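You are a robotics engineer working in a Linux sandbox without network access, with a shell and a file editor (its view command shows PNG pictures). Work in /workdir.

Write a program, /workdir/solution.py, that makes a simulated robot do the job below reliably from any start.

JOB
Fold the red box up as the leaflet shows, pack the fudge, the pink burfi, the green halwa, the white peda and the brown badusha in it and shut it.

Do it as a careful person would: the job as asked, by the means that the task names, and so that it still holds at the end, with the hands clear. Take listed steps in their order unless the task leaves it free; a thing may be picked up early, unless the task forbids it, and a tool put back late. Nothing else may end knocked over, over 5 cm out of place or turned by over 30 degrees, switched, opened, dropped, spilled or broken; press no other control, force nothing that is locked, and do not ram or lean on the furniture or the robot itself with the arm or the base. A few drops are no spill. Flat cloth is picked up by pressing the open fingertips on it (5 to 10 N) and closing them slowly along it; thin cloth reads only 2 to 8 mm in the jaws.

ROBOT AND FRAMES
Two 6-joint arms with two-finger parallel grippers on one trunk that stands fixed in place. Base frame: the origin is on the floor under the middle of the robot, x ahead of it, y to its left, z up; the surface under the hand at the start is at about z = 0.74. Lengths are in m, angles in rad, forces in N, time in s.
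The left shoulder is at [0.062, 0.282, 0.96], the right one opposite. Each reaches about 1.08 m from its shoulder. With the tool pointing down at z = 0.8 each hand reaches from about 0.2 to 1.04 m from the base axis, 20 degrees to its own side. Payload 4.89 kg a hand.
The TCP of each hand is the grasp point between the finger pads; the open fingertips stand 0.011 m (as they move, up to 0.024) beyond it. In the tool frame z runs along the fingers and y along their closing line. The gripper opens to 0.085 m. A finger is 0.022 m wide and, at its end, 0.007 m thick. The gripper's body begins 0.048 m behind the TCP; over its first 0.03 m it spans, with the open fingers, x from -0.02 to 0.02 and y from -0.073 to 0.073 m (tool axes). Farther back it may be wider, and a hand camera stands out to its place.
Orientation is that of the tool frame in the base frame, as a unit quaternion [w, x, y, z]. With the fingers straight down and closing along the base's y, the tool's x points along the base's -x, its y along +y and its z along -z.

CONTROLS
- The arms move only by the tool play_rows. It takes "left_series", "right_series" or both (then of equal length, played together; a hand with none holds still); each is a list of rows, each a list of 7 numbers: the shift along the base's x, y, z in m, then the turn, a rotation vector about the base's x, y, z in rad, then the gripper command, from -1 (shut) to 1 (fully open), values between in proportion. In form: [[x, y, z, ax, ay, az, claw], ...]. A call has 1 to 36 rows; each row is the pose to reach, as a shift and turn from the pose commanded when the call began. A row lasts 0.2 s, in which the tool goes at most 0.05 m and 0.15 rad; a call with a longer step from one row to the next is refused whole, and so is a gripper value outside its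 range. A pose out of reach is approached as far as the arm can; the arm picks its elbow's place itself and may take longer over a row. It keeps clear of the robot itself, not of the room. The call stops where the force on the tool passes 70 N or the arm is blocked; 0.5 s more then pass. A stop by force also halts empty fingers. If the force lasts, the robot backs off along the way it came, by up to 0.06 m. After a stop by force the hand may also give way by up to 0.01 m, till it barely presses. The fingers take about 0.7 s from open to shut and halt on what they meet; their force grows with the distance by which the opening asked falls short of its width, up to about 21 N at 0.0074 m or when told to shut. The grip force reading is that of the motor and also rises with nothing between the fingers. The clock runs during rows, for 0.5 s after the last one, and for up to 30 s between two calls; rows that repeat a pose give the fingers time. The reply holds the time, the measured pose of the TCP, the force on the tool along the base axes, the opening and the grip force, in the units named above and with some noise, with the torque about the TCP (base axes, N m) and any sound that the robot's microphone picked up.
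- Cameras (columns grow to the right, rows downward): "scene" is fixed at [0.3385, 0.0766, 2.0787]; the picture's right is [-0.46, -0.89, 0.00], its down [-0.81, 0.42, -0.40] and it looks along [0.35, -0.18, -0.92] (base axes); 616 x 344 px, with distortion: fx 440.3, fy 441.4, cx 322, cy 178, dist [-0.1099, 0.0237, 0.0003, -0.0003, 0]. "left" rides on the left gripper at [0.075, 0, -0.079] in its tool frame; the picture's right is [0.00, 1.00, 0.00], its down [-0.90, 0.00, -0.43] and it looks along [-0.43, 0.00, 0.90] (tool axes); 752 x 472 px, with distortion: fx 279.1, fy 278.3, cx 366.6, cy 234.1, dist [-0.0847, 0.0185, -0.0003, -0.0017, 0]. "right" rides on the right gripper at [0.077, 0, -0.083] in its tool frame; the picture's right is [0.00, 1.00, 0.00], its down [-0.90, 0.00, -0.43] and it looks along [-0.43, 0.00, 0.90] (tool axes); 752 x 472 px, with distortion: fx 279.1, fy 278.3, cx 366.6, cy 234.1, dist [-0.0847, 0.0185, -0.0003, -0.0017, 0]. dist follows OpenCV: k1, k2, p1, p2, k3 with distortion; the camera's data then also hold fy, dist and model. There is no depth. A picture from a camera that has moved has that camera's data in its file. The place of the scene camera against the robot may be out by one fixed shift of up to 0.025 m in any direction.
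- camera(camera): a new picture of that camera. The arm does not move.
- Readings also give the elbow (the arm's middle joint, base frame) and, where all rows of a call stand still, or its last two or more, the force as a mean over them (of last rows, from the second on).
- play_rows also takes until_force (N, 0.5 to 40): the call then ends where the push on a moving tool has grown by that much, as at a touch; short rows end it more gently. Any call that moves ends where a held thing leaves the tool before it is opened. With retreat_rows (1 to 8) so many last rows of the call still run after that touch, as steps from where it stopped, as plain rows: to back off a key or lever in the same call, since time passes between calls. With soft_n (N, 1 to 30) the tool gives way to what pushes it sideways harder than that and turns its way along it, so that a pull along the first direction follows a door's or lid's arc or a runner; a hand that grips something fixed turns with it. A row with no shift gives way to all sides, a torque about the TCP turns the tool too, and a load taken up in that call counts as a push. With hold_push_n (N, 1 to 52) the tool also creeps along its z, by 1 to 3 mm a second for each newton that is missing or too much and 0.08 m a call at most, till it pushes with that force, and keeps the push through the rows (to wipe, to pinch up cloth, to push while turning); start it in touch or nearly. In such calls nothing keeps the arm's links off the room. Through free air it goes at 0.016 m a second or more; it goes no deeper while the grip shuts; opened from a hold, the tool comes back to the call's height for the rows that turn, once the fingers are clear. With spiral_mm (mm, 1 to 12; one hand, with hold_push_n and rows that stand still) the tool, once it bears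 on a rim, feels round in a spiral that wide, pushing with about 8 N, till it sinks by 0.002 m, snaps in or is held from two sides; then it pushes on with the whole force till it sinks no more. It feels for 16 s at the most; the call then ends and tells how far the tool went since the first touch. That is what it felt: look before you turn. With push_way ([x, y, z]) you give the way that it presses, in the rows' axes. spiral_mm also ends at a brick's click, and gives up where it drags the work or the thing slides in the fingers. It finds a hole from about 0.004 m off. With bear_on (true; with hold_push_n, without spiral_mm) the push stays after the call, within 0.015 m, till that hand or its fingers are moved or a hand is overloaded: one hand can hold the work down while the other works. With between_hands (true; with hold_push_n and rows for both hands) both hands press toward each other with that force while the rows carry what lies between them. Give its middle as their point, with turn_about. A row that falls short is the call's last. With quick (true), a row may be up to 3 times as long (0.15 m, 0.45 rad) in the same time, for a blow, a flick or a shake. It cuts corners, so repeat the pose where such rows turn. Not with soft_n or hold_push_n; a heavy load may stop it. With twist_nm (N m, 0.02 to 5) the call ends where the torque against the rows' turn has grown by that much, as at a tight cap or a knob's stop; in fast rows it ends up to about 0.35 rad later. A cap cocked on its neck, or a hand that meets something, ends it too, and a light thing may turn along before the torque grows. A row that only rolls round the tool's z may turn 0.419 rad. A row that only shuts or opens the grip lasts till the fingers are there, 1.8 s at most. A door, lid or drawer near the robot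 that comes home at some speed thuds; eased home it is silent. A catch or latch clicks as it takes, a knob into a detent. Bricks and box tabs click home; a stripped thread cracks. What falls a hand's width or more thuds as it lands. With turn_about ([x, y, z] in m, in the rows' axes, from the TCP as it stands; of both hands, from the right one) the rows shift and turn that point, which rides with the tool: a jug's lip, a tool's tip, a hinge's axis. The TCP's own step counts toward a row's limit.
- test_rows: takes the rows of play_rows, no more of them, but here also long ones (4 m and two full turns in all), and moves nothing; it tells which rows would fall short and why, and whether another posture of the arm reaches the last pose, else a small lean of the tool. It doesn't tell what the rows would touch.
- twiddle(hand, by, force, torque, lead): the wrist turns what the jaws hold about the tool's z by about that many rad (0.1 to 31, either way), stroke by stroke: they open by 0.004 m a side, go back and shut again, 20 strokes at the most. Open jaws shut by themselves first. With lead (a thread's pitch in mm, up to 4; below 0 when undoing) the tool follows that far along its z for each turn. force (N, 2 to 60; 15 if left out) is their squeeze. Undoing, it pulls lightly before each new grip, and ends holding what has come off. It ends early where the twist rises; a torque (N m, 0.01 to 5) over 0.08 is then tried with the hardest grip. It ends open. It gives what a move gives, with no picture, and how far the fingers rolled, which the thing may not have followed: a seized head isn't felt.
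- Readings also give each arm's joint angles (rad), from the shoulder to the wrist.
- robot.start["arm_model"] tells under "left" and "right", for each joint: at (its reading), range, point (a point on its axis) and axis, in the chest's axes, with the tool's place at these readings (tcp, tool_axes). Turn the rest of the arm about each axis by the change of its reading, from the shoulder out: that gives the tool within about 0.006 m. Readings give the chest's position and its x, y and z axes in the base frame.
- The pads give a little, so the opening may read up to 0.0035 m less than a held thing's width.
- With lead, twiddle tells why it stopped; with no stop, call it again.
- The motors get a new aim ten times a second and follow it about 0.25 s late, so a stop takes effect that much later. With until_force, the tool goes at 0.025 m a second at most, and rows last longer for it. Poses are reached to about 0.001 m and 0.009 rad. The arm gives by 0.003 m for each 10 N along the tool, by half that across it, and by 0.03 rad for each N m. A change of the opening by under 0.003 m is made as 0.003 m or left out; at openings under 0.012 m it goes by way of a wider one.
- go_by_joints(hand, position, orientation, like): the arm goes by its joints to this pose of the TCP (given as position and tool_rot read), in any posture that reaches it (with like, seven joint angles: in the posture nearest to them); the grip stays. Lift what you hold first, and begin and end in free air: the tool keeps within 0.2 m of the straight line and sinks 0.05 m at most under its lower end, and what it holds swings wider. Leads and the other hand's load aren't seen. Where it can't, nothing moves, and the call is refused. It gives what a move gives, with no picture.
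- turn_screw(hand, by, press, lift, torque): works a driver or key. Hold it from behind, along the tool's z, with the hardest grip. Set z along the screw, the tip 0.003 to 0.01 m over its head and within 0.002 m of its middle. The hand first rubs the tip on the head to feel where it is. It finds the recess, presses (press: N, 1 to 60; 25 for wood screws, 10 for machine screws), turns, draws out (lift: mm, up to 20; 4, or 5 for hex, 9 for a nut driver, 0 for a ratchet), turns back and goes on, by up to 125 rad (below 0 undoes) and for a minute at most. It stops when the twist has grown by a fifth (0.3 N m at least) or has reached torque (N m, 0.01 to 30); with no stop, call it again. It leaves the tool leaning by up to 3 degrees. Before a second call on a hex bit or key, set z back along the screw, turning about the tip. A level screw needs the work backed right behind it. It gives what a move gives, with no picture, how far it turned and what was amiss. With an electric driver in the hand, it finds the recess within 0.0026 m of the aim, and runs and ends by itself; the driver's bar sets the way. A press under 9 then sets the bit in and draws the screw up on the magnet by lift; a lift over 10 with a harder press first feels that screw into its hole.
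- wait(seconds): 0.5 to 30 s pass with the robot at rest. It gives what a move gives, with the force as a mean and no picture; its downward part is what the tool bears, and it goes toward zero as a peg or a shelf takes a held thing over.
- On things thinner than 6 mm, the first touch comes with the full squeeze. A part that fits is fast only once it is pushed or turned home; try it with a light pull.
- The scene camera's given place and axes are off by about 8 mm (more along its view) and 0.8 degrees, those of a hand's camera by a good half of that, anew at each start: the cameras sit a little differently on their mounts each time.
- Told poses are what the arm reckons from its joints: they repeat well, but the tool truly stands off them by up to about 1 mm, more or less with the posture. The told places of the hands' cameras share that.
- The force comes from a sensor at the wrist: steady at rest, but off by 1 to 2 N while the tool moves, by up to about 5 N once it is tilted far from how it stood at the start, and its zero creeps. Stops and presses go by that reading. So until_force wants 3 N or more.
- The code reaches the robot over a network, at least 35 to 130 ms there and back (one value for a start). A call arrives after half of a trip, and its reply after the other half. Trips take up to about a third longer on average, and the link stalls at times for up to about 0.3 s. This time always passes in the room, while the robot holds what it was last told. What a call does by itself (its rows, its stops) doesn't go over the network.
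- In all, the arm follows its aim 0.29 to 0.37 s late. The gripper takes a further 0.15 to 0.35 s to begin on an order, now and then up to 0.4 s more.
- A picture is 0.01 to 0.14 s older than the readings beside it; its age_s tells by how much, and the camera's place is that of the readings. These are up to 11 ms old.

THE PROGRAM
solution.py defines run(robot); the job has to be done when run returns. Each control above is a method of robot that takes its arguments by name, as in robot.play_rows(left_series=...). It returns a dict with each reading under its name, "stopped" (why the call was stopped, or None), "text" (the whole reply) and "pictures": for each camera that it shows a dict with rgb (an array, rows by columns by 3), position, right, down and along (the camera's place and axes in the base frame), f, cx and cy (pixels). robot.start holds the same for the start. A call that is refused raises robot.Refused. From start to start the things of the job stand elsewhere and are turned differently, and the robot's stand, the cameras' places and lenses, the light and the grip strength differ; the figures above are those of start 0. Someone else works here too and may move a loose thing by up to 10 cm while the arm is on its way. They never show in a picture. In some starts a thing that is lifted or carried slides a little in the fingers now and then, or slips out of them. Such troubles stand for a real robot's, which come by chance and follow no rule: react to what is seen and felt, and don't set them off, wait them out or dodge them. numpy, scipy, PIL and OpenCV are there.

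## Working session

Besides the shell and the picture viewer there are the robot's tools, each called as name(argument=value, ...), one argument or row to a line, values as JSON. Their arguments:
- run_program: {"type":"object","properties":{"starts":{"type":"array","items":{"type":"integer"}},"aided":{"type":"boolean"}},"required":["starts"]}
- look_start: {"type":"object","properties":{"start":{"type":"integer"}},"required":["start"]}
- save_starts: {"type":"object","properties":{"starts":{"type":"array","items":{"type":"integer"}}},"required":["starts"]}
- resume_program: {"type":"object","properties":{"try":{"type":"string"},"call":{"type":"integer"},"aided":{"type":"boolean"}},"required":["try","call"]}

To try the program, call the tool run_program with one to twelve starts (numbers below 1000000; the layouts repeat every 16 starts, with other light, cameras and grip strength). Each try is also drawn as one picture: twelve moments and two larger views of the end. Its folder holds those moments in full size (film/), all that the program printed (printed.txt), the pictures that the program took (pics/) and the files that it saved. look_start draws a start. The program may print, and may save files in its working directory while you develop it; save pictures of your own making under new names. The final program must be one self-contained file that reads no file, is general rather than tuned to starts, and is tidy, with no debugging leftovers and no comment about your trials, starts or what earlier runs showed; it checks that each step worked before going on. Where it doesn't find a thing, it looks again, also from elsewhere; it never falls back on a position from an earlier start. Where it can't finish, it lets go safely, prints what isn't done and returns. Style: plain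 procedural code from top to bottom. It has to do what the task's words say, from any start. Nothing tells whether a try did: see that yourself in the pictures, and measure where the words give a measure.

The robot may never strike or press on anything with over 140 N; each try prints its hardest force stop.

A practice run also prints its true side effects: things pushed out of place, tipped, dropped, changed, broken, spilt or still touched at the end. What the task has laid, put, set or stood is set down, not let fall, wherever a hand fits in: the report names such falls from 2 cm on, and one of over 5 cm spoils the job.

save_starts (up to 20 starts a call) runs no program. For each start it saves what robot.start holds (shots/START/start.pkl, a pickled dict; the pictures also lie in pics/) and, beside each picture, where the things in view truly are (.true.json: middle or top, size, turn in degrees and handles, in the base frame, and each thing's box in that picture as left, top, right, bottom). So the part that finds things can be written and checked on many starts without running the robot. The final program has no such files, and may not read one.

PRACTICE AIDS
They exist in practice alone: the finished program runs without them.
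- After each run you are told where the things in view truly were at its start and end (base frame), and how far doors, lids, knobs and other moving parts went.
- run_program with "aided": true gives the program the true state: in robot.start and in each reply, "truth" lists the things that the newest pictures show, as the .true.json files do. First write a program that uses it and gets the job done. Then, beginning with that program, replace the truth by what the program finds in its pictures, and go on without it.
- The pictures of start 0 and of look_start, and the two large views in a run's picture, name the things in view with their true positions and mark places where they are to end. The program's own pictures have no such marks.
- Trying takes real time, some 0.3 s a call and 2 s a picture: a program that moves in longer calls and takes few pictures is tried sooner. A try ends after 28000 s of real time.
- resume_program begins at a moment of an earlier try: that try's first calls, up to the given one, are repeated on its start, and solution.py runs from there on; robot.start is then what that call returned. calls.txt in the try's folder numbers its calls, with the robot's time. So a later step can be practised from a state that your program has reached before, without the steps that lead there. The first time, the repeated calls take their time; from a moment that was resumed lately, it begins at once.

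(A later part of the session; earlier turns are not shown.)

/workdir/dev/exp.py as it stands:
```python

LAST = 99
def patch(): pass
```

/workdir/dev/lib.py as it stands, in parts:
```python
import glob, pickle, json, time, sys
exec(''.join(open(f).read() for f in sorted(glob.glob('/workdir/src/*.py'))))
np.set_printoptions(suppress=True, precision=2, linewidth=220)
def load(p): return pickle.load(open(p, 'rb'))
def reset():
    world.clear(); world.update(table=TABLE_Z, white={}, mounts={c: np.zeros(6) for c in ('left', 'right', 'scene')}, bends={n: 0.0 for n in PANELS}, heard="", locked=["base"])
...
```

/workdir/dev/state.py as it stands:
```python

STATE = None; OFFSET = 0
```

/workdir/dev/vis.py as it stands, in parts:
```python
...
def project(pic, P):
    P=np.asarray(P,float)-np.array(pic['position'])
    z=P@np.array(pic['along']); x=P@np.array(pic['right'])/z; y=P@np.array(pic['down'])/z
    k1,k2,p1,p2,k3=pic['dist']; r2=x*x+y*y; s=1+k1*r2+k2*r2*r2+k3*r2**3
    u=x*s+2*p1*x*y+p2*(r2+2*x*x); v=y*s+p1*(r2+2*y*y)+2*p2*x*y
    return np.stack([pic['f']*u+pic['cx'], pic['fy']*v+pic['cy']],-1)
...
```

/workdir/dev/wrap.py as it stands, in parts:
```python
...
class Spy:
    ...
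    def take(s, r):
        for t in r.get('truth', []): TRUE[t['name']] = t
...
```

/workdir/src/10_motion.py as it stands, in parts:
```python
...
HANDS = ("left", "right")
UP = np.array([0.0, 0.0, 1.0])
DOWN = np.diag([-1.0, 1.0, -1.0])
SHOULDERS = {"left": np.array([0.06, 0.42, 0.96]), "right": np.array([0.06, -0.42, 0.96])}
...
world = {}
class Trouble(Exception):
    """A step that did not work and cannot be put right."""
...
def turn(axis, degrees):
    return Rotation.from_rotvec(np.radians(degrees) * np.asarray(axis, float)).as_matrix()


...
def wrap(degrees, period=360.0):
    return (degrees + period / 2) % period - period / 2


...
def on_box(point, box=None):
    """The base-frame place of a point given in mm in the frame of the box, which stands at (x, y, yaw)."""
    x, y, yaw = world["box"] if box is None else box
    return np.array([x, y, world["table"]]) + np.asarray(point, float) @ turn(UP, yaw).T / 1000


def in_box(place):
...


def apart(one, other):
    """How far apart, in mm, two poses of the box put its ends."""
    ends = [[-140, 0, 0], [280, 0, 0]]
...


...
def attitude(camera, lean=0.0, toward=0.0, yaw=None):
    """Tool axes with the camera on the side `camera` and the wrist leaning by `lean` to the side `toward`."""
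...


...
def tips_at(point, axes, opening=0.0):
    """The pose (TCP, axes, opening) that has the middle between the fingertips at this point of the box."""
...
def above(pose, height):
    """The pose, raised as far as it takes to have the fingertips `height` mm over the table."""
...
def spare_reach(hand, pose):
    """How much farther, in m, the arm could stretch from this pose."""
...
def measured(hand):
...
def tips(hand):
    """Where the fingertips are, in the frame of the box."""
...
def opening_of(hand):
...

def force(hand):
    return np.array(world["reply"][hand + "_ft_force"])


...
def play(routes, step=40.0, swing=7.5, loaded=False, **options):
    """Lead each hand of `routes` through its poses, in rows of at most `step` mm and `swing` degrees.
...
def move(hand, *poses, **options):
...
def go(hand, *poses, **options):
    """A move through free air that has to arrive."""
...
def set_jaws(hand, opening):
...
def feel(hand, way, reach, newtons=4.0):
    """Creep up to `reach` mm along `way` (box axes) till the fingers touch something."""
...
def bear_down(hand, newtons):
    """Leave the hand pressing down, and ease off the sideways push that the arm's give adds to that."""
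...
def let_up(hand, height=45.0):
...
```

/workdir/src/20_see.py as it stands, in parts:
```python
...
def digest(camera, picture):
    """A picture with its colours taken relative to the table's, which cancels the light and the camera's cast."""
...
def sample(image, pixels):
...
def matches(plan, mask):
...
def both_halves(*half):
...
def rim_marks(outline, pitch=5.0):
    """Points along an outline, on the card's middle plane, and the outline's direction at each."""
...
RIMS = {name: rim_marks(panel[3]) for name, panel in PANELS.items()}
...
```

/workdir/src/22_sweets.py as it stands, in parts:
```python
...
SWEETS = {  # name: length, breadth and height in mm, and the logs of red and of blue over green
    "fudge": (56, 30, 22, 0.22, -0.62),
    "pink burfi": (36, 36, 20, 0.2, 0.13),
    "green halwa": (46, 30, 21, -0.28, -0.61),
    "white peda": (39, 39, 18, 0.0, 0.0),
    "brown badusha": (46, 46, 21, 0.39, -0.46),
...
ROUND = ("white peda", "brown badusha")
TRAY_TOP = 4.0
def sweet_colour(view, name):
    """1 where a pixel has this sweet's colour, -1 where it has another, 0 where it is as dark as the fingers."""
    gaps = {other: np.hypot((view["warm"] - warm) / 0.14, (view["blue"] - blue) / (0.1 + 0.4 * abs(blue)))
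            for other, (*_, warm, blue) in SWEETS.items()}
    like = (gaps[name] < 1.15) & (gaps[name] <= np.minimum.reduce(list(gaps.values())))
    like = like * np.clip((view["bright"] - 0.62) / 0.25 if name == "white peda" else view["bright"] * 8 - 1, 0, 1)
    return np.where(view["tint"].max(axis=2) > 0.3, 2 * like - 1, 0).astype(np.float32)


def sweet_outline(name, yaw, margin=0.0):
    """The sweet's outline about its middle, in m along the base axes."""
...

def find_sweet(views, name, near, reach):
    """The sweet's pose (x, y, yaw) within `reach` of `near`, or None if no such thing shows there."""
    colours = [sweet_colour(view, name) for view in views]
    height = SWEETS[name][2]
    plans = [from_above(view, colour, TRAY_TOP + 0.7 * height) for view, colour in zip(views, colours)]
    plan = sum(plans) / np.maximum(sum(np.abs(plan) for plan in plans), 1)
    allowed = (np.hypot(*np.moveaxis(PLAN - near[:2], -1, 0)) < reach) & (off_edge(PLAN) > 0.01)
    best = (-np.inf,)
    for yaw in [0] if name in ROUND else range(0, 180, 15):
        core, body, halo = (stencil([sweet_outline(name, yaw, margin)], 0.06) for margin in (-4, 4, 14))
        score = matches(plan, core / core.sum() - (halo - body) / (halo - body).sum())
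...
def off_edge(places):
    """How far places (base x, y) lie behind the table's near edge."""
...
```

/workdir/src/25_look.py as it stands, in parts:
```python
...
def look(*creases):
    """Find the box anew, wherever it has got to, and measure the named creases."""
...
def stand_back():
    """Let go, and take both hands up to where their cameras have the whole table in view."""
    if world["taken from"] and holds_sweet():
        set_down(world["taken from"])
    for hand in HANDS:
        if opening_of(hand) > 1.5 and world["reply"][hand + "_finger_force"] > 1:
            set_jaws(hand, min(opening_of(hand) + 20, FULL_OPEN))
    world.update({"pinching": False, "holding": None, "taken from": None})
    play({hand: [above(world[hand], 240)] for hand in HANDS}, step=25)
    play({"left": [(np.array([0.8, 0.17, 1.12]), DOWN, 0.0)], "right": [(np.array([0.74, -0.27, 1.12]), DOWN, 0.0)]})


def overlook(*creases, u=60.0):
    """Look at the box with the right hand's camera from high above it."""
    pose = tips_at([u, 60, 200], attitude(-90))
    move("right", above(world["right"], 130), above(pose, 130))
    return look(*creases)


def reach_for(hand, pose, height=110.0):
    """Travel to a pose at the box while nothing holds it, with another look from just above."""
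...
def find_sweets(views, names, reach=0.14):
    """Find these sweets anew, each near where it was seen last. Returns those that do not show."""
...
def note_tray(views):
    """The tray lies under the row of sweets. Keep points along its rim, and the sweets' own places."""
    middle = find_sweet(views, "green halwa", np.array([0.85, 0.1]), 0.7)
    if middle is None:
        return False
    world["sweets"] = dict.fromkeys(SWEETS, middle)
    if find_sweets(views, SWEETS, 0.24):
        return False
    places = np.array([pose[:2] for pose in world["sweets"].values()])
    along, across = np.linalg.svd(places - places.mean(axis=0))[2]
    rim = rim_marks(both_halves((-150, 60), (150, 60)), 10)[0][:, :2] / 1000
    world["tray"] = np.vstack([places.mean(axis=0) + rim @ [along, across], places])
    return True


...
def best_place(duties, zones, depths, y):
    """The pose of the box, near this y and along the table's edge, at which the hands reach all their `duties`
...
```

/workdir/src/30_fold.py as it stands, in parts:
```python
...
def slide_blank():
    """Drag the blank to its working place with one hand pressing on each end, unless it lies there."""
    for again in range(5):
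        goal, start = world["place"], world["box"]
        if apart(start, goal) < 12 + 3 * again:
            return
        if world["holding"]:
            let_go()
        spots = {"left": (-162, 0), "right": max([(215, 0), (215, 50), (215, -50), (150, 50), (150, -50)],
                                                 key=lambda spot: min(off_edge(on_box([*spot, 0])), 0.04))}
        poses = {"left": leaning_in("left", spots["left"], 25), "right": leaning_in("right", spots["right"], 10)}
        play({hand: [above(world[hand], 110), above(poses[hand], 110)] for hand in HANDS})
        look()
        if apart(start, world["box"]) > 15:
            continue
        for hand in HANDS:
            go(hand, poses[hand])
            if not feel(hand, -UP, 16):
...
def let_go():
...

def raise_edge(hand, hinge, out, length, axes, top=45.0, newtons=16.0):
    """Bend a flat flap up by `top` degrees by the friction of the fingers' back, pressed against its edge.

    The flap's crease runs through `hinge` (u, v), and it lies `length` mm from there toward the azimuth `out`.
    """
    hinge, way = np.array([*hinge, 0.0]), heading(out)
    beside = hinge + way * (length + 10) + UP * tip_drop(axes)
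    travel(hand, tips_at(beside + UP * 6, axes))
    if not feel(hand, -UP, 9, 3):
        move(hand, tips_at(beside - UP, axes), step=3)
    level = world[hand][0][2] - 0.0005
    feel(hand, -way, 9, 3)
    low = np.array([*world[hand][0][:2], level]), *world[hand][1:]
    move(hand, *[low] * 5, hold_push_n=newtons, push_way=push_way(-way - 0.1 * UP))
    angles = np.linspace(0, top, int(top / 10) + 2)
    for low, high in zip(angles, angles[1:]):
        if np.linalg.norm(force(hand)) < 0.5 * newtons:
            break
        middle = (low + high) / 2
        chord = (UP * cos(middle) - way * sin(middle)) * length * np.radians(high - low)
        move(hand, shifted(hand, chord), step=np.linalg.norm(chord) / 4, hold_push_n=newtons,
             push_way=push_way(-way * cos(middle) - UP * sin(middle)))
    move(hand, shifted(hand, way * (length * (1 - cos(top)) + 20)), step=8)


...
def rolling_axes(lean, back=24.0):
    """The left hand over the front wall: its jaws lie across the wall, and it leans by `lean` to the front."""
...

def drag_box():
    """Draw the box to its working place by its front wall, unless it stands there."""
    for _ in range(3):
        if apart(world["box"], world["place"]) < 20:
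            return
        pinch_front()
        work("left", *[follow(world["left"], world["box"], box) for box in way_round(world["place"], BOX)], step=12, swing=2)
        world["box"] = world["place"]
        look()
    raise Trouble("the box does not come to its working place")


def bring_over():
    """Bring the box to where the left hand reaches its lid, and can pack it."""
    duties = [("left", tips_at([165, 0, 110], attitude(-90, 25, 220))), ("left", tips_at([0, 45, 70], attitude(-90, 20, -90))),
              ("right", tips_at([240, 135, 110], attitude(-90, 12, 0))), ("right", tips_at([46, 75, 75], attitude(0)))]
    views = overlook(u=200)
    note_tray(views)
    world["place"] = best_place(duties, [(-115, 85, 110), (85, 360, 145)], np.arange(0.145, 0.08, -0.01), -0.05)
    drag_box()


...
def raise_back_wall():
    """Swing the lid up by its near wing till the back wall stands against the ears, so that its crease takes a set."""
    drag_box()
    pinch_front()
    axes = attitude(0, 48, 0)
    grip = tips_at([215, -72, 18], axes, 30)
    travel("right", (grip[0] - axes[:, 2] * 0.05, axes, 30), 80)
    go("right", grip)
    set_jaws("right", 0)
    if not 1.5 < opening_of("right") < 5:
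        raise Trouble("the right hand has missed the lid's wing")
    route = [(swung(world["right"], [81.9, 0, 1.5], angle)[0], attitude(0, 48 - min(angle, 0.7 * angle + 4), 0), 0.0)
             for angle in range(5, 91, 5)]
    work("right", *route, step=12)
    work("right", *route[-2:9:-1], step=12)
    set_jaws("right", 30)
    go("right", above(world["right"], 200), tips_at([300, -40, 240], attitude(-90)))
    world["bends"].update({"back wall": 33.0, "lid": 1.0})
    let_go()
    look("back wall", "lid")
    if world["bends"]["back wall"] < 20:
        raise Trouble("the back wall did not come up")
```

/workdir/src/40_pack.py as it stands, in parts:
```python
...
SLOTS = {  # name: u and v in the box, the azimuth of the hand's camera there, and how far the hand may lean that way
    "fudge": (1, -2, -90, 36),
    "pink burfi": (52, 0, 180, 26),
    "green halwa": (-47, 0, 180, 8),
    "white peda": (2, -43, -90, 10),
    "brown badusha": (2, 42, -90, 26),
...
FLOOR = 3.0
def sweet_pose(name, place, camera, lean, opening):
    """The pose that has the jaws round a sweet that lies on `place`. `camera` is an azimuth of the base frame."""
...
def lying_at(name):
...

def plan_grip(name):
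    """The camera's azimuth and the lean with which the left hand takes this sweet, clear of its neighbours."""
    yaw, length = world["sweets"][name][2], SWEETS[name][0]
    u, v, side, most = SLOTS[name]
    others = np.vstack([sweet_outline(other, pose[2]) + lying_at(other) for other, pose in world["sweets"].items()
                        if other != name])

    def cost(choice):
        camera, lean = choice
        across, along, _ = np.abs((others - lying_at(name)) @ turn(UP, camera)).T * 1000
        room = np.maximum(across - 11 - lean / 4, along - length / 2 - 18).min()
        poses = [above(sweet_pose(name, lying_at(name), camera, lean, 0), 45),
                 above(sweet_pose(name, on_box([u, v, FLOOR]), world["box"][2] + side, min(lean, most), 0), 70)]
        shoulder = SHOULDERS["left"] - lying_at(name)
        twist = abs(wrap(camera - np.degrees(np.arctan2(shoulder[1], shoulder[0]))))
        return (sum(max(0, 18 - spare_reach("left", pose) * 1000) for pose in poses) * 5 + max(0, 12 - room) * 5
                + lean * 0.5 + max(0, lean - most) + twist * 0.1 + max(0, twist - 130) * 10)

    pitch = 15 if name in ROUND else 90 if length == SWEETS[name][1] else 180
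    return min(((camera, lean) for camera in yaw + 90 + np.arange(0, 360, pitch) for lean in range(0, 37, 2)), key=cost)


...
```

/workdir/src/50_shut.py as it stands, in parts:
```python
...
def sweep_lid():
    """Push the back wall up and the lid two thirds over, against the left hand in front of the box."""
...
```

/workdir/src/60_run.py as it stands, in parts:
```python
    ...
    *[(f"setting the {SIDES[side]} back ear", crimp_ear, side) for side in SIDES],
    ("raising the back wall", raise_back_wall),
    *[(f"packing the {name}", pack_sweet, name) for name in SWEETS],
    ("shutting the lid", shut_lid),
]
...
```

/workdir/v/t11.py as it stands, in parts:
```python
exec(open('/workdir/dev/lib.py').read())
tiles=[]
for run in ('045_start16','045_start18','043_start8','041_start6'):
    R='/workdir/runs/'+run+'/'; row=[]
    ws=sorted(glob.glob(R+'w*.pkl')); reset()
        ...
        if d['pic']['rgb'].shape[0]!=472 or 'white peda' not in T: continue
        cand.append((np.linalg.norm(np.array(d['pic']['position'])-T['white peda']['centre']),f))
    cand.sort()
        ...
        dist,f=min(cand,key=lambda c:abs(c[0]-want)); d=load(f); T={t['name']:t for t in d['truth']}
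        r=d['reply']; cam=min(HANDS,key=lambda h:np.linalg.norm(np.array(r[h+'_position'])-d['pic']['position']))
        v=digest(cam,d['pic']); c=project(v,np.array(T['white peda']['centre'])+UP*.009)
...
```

View /workdir/v/a.png

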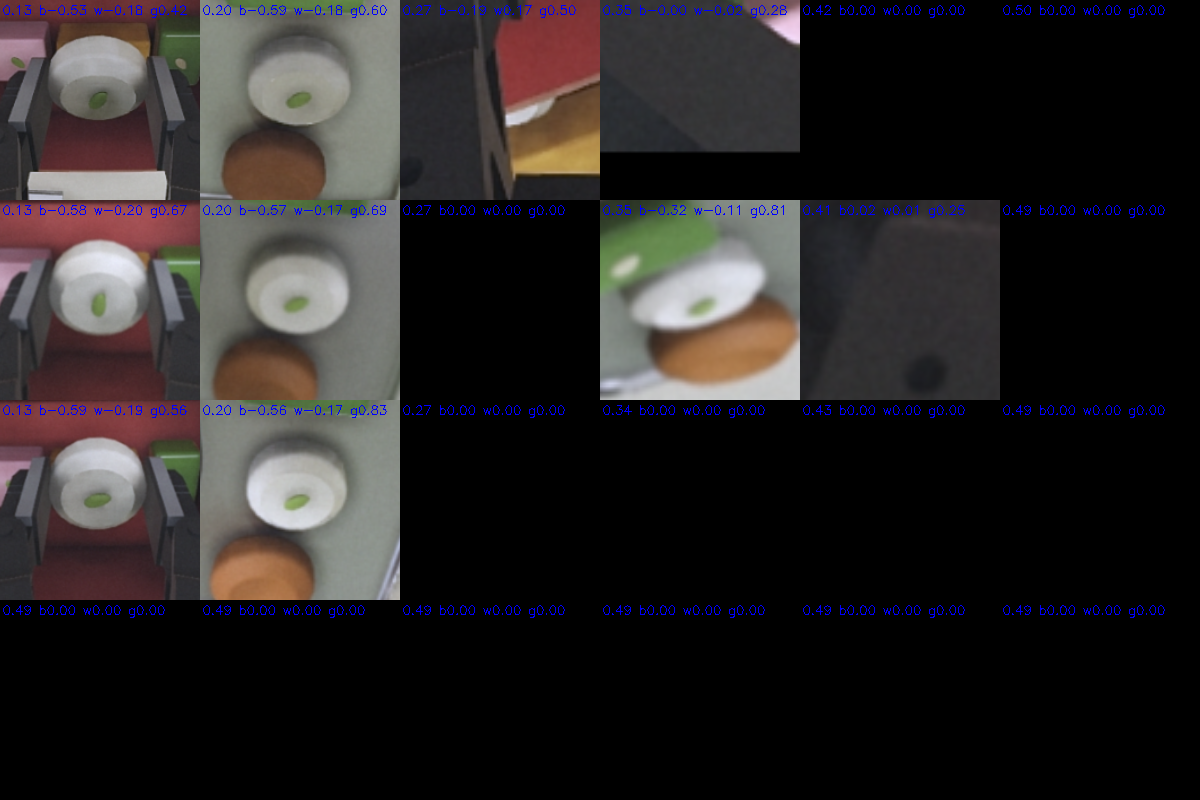

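```bash
cd /workdir && python3 - <<'EOF'
def sub(path, old, new):
    s=open(path).read(); assert s.count(old)==1,(path,old,s.count(old)); open(path,'w').write(s.replace(old,new))
S='src/22_sweets.py'
sub(S,'''np.clip((view["bright"] - 0.62) / 0.25 if name == "white peda" else view["bright"] * 8 - 1, 0, 1)''','''np.clip(view["bright"] * 8 - 1, 0, 1)''')
sub(S,'''def find_sweet(views, name, near, reach):
    """The sweet's pose (x, y, yaw) within `reach` of `near`, or None if no such thing shows there."""
''','''def find_peda(views, near, reach):
    """The peda is as white as the table. It is told by its pistachio, a green spot with white all round it."""
    steps = np.arange(-reach, reach, 0.0015)
    level = world["table"] + (TRAY_TOP + SWEETS["white peda"][2]) / 1000
    cells = np.stack(np.meshgrid(near[0] + steps, near[1] + steps, level), -1)[:, :, 0]
    ring = np.float32(np.abs(np.hypot(*np.mgrid[-9:10, -9:10]) - 7.5) < 1.5)
    best = (0.06, None)
    for view in views:
        pixels = project(view, cells)
        warm, blue, bright = (sample(view[key], pixels) for key in ("warm", "blue", "bright"))
        green = cv2.GaussianBlur(np.minimum(-blue, -4 * warm), (0, 0), 1.2)
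        score = green - 2 * matches(np.hypot(warm, blue) + np.float32(bright < 0.42), ring / ring.sum())
        cell = np.unravel_index(np.argmax(score * (off_edge(cells) > 0)), score.shape)
        if score[cell] > best[0]:
            best = score[cell], (*cells[cell][:2], 0.0)
    world["score"] = best[0]
    return best[1]


def find_sweet(views, name, near, reach):
    """The sweet's pose (x, y, yaw) within `reach` of `near`, or None if no such thing shows there."""
    if name == "white peda":
        return find_peda(views, near, reach)
''')
EOF
cat > v/t12.py <<'EOF'
exec(open('/workdir/dev/lib.py').read().replace("exec(''.join(open(f).read()","exec(''.join(open(f).read().replace('best = (0.06, None)','best = (-9, None)')"))
for run in sys.argv[1:]:
    R='/workdir/runs/'+run+'/'; hits=[]; false=[]
    ws=sorted(glob.glob(R+'w*.pkl')); reset(); world['edge']=(0.6,0)
    if ws: world.update(load(ws[-1]))
    P=None
    for f in sorted(glob.glob(R+'c*.pkl')):
        d=load(f); T={t['name']:t for t in d['truth'] or []}
        if 'white peda' in T: P=np.array(T['white peda']['centre'])
        if P is None: continue
        r=d['reply']; cam='scene' if d['pic']['rgb'].shape[0]!=472 else min(HANDS,key=lambda h:np.linalg.norm(np.array(r[h+'_position'])-d['pic']['position']))
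        v=digest(cam,d['pic']); p=find_peda([v],np.array([.85,0]),0.45); e=(np.array(p[:2])-P[:2])*1000
        (hits if np.hypot(*e)<15 else false).append((round(float(world['score']),2),f[-7:-4]+cam[0],round(float(np.linalg.norm(v['place']-P)),2),*np.round(e).astype(int).tolist()))
    print(run,'hits',len(hits),hits[:3],sorted(hits)[-3:],'far',[h[0] for h in hits if h[2]>.35][:14]); print('   false',sorted(false)[-4:])
EOF
time python3 v/t12.py 045_start16 045_start18 045_start20 041_start6 041_start1 041_start10 041_start13 041_start0
```

```text
045_start16 hits 64 [(0.18, '003l', 0.52, 1, -1), (0.11, '004r', 0.65, 1, 2), (0.28, '007l', 0.39, 2, 2)] [(0.37, '184l', 0.34, 2, 2), (0.43, '434l', 0.16, -1, 0), (0.44, '431l', 0.16, -1, 0)] far [0.18, 0.11, 0.28, 0.24, 0.24, 0.21, 0.28, 0.3, 0.24, 0.22, 0.21, 0.15, 0.11, 0.12]
   false [(0.05, '237s', 1.19, 331, 353), (0.05, '444s', 0.98, 599, 562), (0.05, '451s', 1.04, 600, 561), (0.18, '442l', 0.13, 81, -2)]
045_start18 hits 75 [(0.08, '003l', 0.47, 2, 1), (0.08, '004r', 0.6, 3, 1), (0.04, '005s', 1.04, 3, 1)] [(0.35, '387l', 0.16, 2, 0), (0.37, '367l', 0.2, 3, 1), (0.37, '384l', 0.17, 2, 0)] far [0.08, 0.08, 0.04, 0.3, 0.07, 0.03, 0.28, 0.07, 0.08, 0.31, 0.07, 0.03, 0.03, 0.29]
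   false [(0.02, '452r', 0.46, 205, 354), (0.04, '329s', 1.04, -18, -44), (0.1, '143s', 1.04, -16, -48), (0.46, '397l', 0.13, 57, -9)]
045_start20 hits 85 [(0.17, '003l', 0.52, 3, 0), (0.09, '004r', 0.67, 3, 2), (0.08, '005s', 1.04, 2, 2)] [(0.39, '340l', 0.28, 3, -3), (0.39, '378l', 0.28, 3, -1), (0.4, '359l', 0.28, 3, -3)] far [0.17, 0.09, 0.08, 0.24, 0.07, 0.07, 0.05, 0.22, 0.05, 0.29, 0.07, 0.29, 0.22, 0.22]
   false [(0.04, '138s', 1.04, 329, -576), (0.05, '146s', 1.04, 329, -576), (0.13, '198l', 0.43, 23, 15), (0.15, '211l', 0.43, 21, 14)]
041_start6 hits 3 [(0.15, '002l', 0.53, 1, -2), (0.14, '003r', 0.75, -2, -6), (0.26, '009l', 0.52, -1, 0)] [(0.14, '003r', 0.75, -2, -6), (0.15, '002l', 0.53, 1, -2), (0.26, '009l', 0.52, -1, 0)] far [0.15, 0.14, 0.26]
   false [(-1.22, '007r', 0.81, -565, -758), (0.01, '006l', 0.49, -22, -51), (0.02, '004s', 0.99, 334, -545), (0.03, '010r', 0.97, 334, -758)]
041_start1 hits 6 [(0.16, '002l', 0.5, 2, -4), (0.16, '003r', 0.51, 1, 9), (0.03, '004s', 1.16, 7, 3)] [(0.16, '002l', 0.5, 2, -4), (0.16, '003r', 0.51, 1, 9), (0.21, '009l', 0.37, 2, -1)] far [0.16, 0.16, 0.03, 0.13, 0.13, 0.21]
   false [(0.0, '010r', 0.67, 457, 269)]
041_start10 hits 5 [(0.12, '002l', 0.47, -1, 0), (0.1, '003r', 0.58, 5, 8), (0.14, '006l', 0.47, -1, 0)] [(0.12, '002l', 0.47, -1, 0), (0.14, '006l', 0.47, -1, 0), (0.21, '009l', 0.38, 1, -1)] far [0.12, 0.1, 0.14, 0.08, 0.21]
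   false [(0.0, '004s', 1.17, 445, 255), (0.0, '010r', 0.77, -157, -552)]
041_start13 hits 4 [(0.17, '002l', 0.47, -1, 0), (0.11, '003r', 0.53, 4, -8), (0.14, '006l', 0.48, -1, 1)] [(0.14, '006l', 0.48, -1, 1), (0.17, '002l', 0.47, -1, 0), (0.23, '009l', 0.35, -1, 3)] far [0.17, 0.11, 0.14]
   false [(0.02, '004s', 1.22, 532, 405), (0.02, '007r', 0.58, 532, 28), (0.02, '010r', 0.72, 532, -5)]
041_start0 hits 5 [(0.1, '002l', 0.51, 1, 2), (0.13, '003r', 0.61, -4, -8), (0.14, '006l', 0.51, -7, -5)] [(0.13, '003r', 0.61, -4, -8), (0.14, '006l', 0.51, -7, -5), (0.18, '009l', 0.43, -2, -5)] far [0.1, 0.13, 0.14, 0.08, 0.18]
   false [(0.01, '010r', 0.79, 331, 71), (0.03, '004s', 1.47, 16, 2)]
real	0m41.499s
user	0m38.495s
sys	0m4.862s
```

```bash
cd /workdir && python3 - <<'EOF'
def sub(path, old, new):
    s=open(path).read(); assert s.count(old)==1,(path,old,s.count(old)); open(path,'w').write(s.replace(old,new))
S,L,F='src/22_sweets.py','src/25_look.py','src/30_fold.py'
sub(S,'''    world["score"] = best[0]\n''','')
sub(S,'best = (0.06, None)','best = (0.07, None)')
sub(S,'''SWEETS["white peda"][2]) / 1000''','''SWEETS["white peda"][2] + 1) / 1000''')
sub(S,'''    for view in views:
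        pixels = project(view, cells)''','''    for view in [view for view in views if view["camera"] in HANDS]:
        pixels = project(view, cells)''')
sub(L,'''    if find_sweets(views, SWEETS, 0.24):
        return False
    places = np.array([pose[:2] for pose in world["sweets"].values()])
    along, across = np.linalg.svd(places - places.mean(axis=0))[2]
    rim = rim_marks(both_halves((-150, 60), (150, 60)), 10)[0][:, :2] / 1000
    world["tray"] = np.vstack([places.mean(axis=0) + rim @ [along, across], places])
''','''    if set(find_sweets(views, SWEETS, 0.24)) - {"white peda"}:
        return False
    places = np.array([pose[:2] for pose in world["sweets"].values()])
    along, across = np.linalg.svd(places - places.mean(axis=0))[2]
    rim = rim_marks(both_halves((-150, 60), (150, 60)), 10)[0][:, :2] / 1000
    world["tray"] = np.vstack([(places.min(axis=0) + places.max(axis=0)) / 2 + rim @ [along, across], places])
''')
sub(L,'''    if world["taken from"] and holds_sweet():
        set_down(world["taken from"])''','''    if world["taken from"] and holds_sweet(world["taken from"][0]):
        set_down(*world["taken from"])''')
sub(L,'''def overlook(''','''def park(hand):
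    """Take a hand out of the other's way, to a place beyond its own end of the box from which it sees the box."""
    pose = tips_at([300 if hand == "right" else -330, -40, 240], attitude(-90))
    if np.linalg.norm(world[hand][0] - pose[0]) > 0.03:
        move(hand, above(world[hand], 200), pose)


def overlook(''')
sub(F,'top=45.0, newtons=16.0','top=45.0, newtons=18.0')
sub(F,'step=np.linalg.norm(chord) / 4','step=np.linalg.norm(chord) / 5')
sub(F,'''        let_go()
        reach_for("left", tips_at([-78.5, 0, 14]''','''        let_go()
        park("right")
        reach_for("left", tips_at([-78.5, 0, 14]''')
sub(F,'''    drag_box()
    lean = 20 if''','''    drag_box()
    if not world["holding"]:
        park("right")
    lean = 20 if''')
sub(F,'''    go("right", above(world["right"], 200), tips_at([300, -40, 240], attitude(-90)))
''','''    park("right")
''')
sub(F,'''    world["place"] = best_place(duties, [(-115, 85, 110)''','''    world["place"] = best_place(duties, [(-115, 85, 110)''')
open(F,'a').write('''

def seat_front():
    """Press the front wall's top level again, which rides up a little each time that the wall is pinched."""
    let_go()
    reach_for("left", tips_at([-77, 0, 66], rolling_axes(0, 15)), 80)
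    if not feel("left", -UP, 14):
        raise Trouble("no wall top under the pressing hand")
    bear_down("left", 36)
    let_up("left", 35)
''')
sub('src/60_run.py','''    ("raising the back wall", raise_back_wall),
''','''    ("raising the back wall", raise_back_wall),
    ("pressing the front wall home", seat_front),
''')
sub('src/50_shut.py','''    let_go()
    sweep_lid()''','''    let_go()
    park("right")
    sweep_lid()''')
s=open('src/40_pack.py').read()
s=s[:s.index('def plan_grip')]+'''def slot_pose(name, lean):
    u, v, side, most = SLOTS[name]
    return sweet_pose(name, on_box([u, v, FLOOR + 2]), world["box"][2] + side, min(lean, most), 0)


def off_slot(name):
    return np.hypot(*(in_box(lying_at(name))[:2] - SLOTS[name][:2]))


def finger_room(name, camera, lean):
    """How far, in mm, a hand round this sweet stays clear of the other sweets and of the box's walls."""
    others = np.vstack([sweet_outline(other, pose[2]) + lying_at(other) for other, pose in world["sweets"].items()
                        if other != name])
    room = []
    for points, beside, beyond in ((others, 11 + lean / 4, 18), (on_box(RIMS["base"][0] * 0.95), 16 + lean, 38)):
        across, along, _ = np.abs((points - lying_at(name)) @ turn(UP, camera)).T * 1000
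        room.append(np.maximum(across - beside, along - SWEETS[name][0] / 2 - beyond).min())
    return min(room)


def plan_grip(name):
    """The hand that is to take this sweet, the azimuth of its camera and its lean."""
    def cost(choice):
        hand, camera, lean = choice
        poses = above(sweet_pose(name, lying_at(name), camera, lean, 0), 45), above(slot_pose(name, lean), 70)
        shoulder = SHOULDERS[hand] - lying_at(name)
        twist = abs(wrap(camera - np.degrees(np.arctan2(shoulder[1], shoulder[0]))))
        return (sum(max(0, 18 - spare_reach(hand, pose) * 1000) ** 2 for pose in poses) / 2
                + max(0, 12 - finger_room(name, camera, lean)) * 5 + lean * 0.5 + max(0, lean - SLOTS[name][3])
                + twist * 0.1 + max(0, twist - 130) * 10 + 30 * (hand == "right"))

    pitch = 15 if name in ROUND else 90 if SWEETS[name][0] == SWEETS[name][1] else 180
    cameras = world["sweets"][name][2] + 90 + np.arange(0, 360, pitch)
    return min(((hand, camera, lean) for hand in HANDS for camera in cameras for lean in range(0, 37, 3)), key=cost)


def hover_over(name):
    """Bring a hand just above the sweet, and find the sweet from there. Returns the plan for the grip."""
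    for _ in range(6):
        start = lying_at(name)
        hand, camera, lean = plan_grip(name)
        park("left" if hand == "right" else "right")
        hover = above(sweet_pose(name, start, camera, lean, 12), 58)
        move(hand, above(world[hand], 75), above(hover, 75 if hand == "left" else 200), hover)
        if find_sweets(take(hand, "scene"), [name]):
            search_table(name)
            continue
        plan = plan_grip(name)
        if np.linalg.norm(lying_at(name) - start) < 0.012 and plan[0] == hand and abs(wrap(plan[1] - camera)) < 50:
            return plan
    raise Trouble(f"the {name} does not lie still")


def search_table(name):
    stand_back()
    for shift in ([0.06, -0.1, -0.06], [-0.16, 0.06, 0], [0, 0, 0]):
        if not find_sweets(take("left", "right", "scene"), [name], 0.6):
            return
        play({hand: [(world[hand][0] + shift, DOWN, 0.0)] for hand in HANDS})
    raise Trouble(f"the {name} is not to be seen")


def holds_sweet(hand):
    return grip_force(hand) > 0.6


def grip_lightly(hand, name):
    """Close on the sweet, a little tighter each time, till the grip is firm or the sweet begins to give."""
    length = SWEETS[name][0]
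    for asked in length - np.arange(1.4, 4, 0.5):
        set_jaws(hand, length + 3)
        set_jaws(hand, asked)
        give = length - opening_of(hand)
        if grip_force(hand) > (1.0 if give > 0.9 else 2.2):
            return
        if give > 1.9:
            break
    raise Trouble(f"the fingers have missed the {name}")


def set_down(hand, pose):
    """Lower the sweet in this hand toward the pose till it rests, and let it go."""
    pose = (*pose[:2], world[hand][2])
    move(hand, above(world[hand], 70), above(pose, 70), above(pose, 30), step=15, loaded=True)
    move(hand, pose, step=1.5, until_force=3)
    set_jaws(hand, pose[2] + 8)
    world["taken from"] = None
    move(hand, above(world[hand], 75), step=15)


def pack_sweet(name):
    """Take a sweet, carry it low over the table, lift it over the wall and set it down in its place in the box."""
    drag_box()
    let_go()
    hand, camera, lean = hover_over(name)
    if np.abs(in_box(lying_at(name))[:2]).max() < 66 and (off_slot(name) < 12 or finger_room(name, camera, lean) < 0):
        return
    grip = sweet_pose(name, lying_at(name), camera, lean, 12)
    go(hand, above(grip, 58))
    if move(hand, grip, step=5, until_force=4) and np.linalg.norm(measured(hand)[0] - grip[0]) > 0.004:
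        raise Trouble(f"the fingers met something beside the {name}")
    grip_lightly(hand, name)
    world["taken from"] = hand, world[hand]
    low, high = above(world[hand], 42), above((*slot_pose(name, lean)[:2], world[hand][2]), 70)
    parts = [part for part in np.linspace(0, 1, 21)
             if np.abs(in_box(low[0] + low[1][:, 2] * 0.02 + (high[0] - low[0]) * part)[:2]).max() > 165]
    outside = low[0] + (high[0] - low[0]) * [1, 1, 0] * max(parts, default=0), *low[1:]
    if move(hand, low, outside, above(outside, 70), high, step=20, loaded=True) or not holds_sweet(hand):
        world["sweets"][name] = (*on_box(tips(hand))[:2], world["sweets"][name][2])
        raise Trouble(f"the {name} slipped out of the fingers")
    start = world["box"]
    look()
    if apart(start, world["box"]) > 15 or not world["taken from"]:
        raise Trouble("the box was moved")
    set_down(hand, slot_pose(name, lean))
    world["sweets"][name] = (*on_box([*SLOTS[name][:2], 0])[:2], world["box"][2] + SLOTS[name][2] + 90)
    if find_sweets(take("left", "right", "scene"), [name], 0.025):
        raise Trouble(f"the {name} is not in its place in the box")
'''
open('src/40_pack.py','w').write(s)
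sub('src/10_motion.py','''def force(hand):''','''def grip_force(hand):
    return world["reply"][hand + "_finger_force"]


def force(hand):''')
sub(L,'''world["reply"][hand + "_finger_force"] > 1''','''grip_force(hand) > 1''')
EOF
python3 dev/dry.py 1 && python3 dev/dry.py 5 && cat v/t6.py | head -30
```

```text
Traceback (most recent call last):
  File "/workdir/dev/dry.py", line 36, in <module>
    r=Robot(); G['run'](r); print(r.n,'calls',r.rows,'rows',len(seen),'checks tripped')
               ~~~~~~~~^^^
  File "sol", line 1388, in run
  File "sol", line 760, in persist
  File "sol", line 1263, in pack_sweet
TypeError: cannot unpack non-iterable NoneType object
```

```bash
cd /workdir && ls && wc -l src/* dev/* && cat mk.sh && cat dev/dry.py
```

```text
__pycache__
dev
lg
mk.sh
pics
runs
shots
solution.py
src
start0
v
  248 src/10_motion.py
  233 src/20_see.py
  103 src/22_sweets.py
  164 src/25_look.py
  394 src/30_fold.py
  144 src/40_pack.py
   69 src/50_shut.py
   38 src/60_run.py
  111 dev/base.py
   36 dev/dry.py
   38 dev/e1.py
    3 dev/exp.py
   34 dev/exp035.py
   22 dev/lib.py
    8 dev/resume.py
   10 dev/sheet.py
    2 dev/state.py
   14 dev/vis.py
  109 dev/wrap.py
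 1780 total
#!/bin/bash
cd /workdir
if [ "$1" = final ]; then cat src/*.py > solution.py; else cat src/*.py dev/wrap.py dev/state.py dev/exp.py > solution.py; fi
python3 -m py_compile solution.py && wc -l solution.py
"""Dry run of the whole job against a stub robot: catches coding slips and illegal rows."""
import ast, glob, pickle, sys, numpy as np
from scipy.spatial.transform import Rotation as R
src=''.join(open(f).read() for f in sorted(glob.glob('/workdir/src/*.py')))
class T(ast.NodeTransformer):
    def visit_Raise(s,n):
        return ast.copy_location(ast.Expr(ast.Call(ast.Name('WOULD',ast.Load()),[n.exc],[])),n) if n.exc else n
G={'WOULD':lambda e: seen.add(str(e)[:40])}; seen=set()
exec(compile(ast.fix_missing_locations(T().visit(ast.parse(src))),'sol','exec'),G)
start=pickle.load(open('/workdir/shots/%s/start.pkl'%(sys.argv[1] if len(sys.argv)>1 else 0),'rb'))
class Robot:
    class Refused(Exception): pass
    def __init__(s):
        s.start=start; s.r=dict(start); s.n=0; s.rows=0
    def camera(s,camera): s.n+=1; return {'pictures':{camera:start['pictures'][camera]},'text':''}
    def play_rows(s,**k):
        s.n+=1; r=dict(s.r,stopped='touch' if 'until_force' in k and s.n%7 else None,text='click')
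        assert len({len(v) for h,v in k.items() if h.endswith('series')})==1
        for h in ('left','right'):
            if h+'_series' not in k: continue
            a=np.array(k[h+'_series']); assert 1<=len(a)<=36 and np.isfinite(a).all(); s.rows+=len(a)
            z=np.vstack([np.zeros(7),a]); assert np.linalg.norm(np.diff(z[:,:3],axis=0),axis=1).max()<=.05
            assert (R.from_rotvec(z[1:,3:6])*R.from_rotvec(z[:-1,3:6]).inv()).magnitude().max()<=.15
            w,x,y,zz=r[h+'_tool_rot']; q=(R.from_rotvec(a[-1,3:6])*R.from_quat([x,y,zz,w])).as_quat()
            r[h+'_position']=np.array(r[h+'_position'])+a[-1,:3]; r[h+'_tool_rot']=[q[3],*q[:3]]
            r[h+'_grip_width']=max((a[-1,6]+1)/2*.085,0.009); r[h+'_finger_force']=4.0; r[h+'_ft_force']=[9.,0,3]
        s.r=r; return r
    def wait(s,seconds): return s.r
real=G['look']; count=[0]
def look(*c):
    count[0]+=1
    if count[0]%25==1:
        keep=dict(G['world']['bends']),G['world']['box']; v=real(*c); G['world']['bends'],G['world']['box']=keep; look.v=v
    return look.v
G['look']=look
r=Robot(); G['run'](r); print(r.n,'calls',r.rows,'rows',len(seen),'checks tripped')
```

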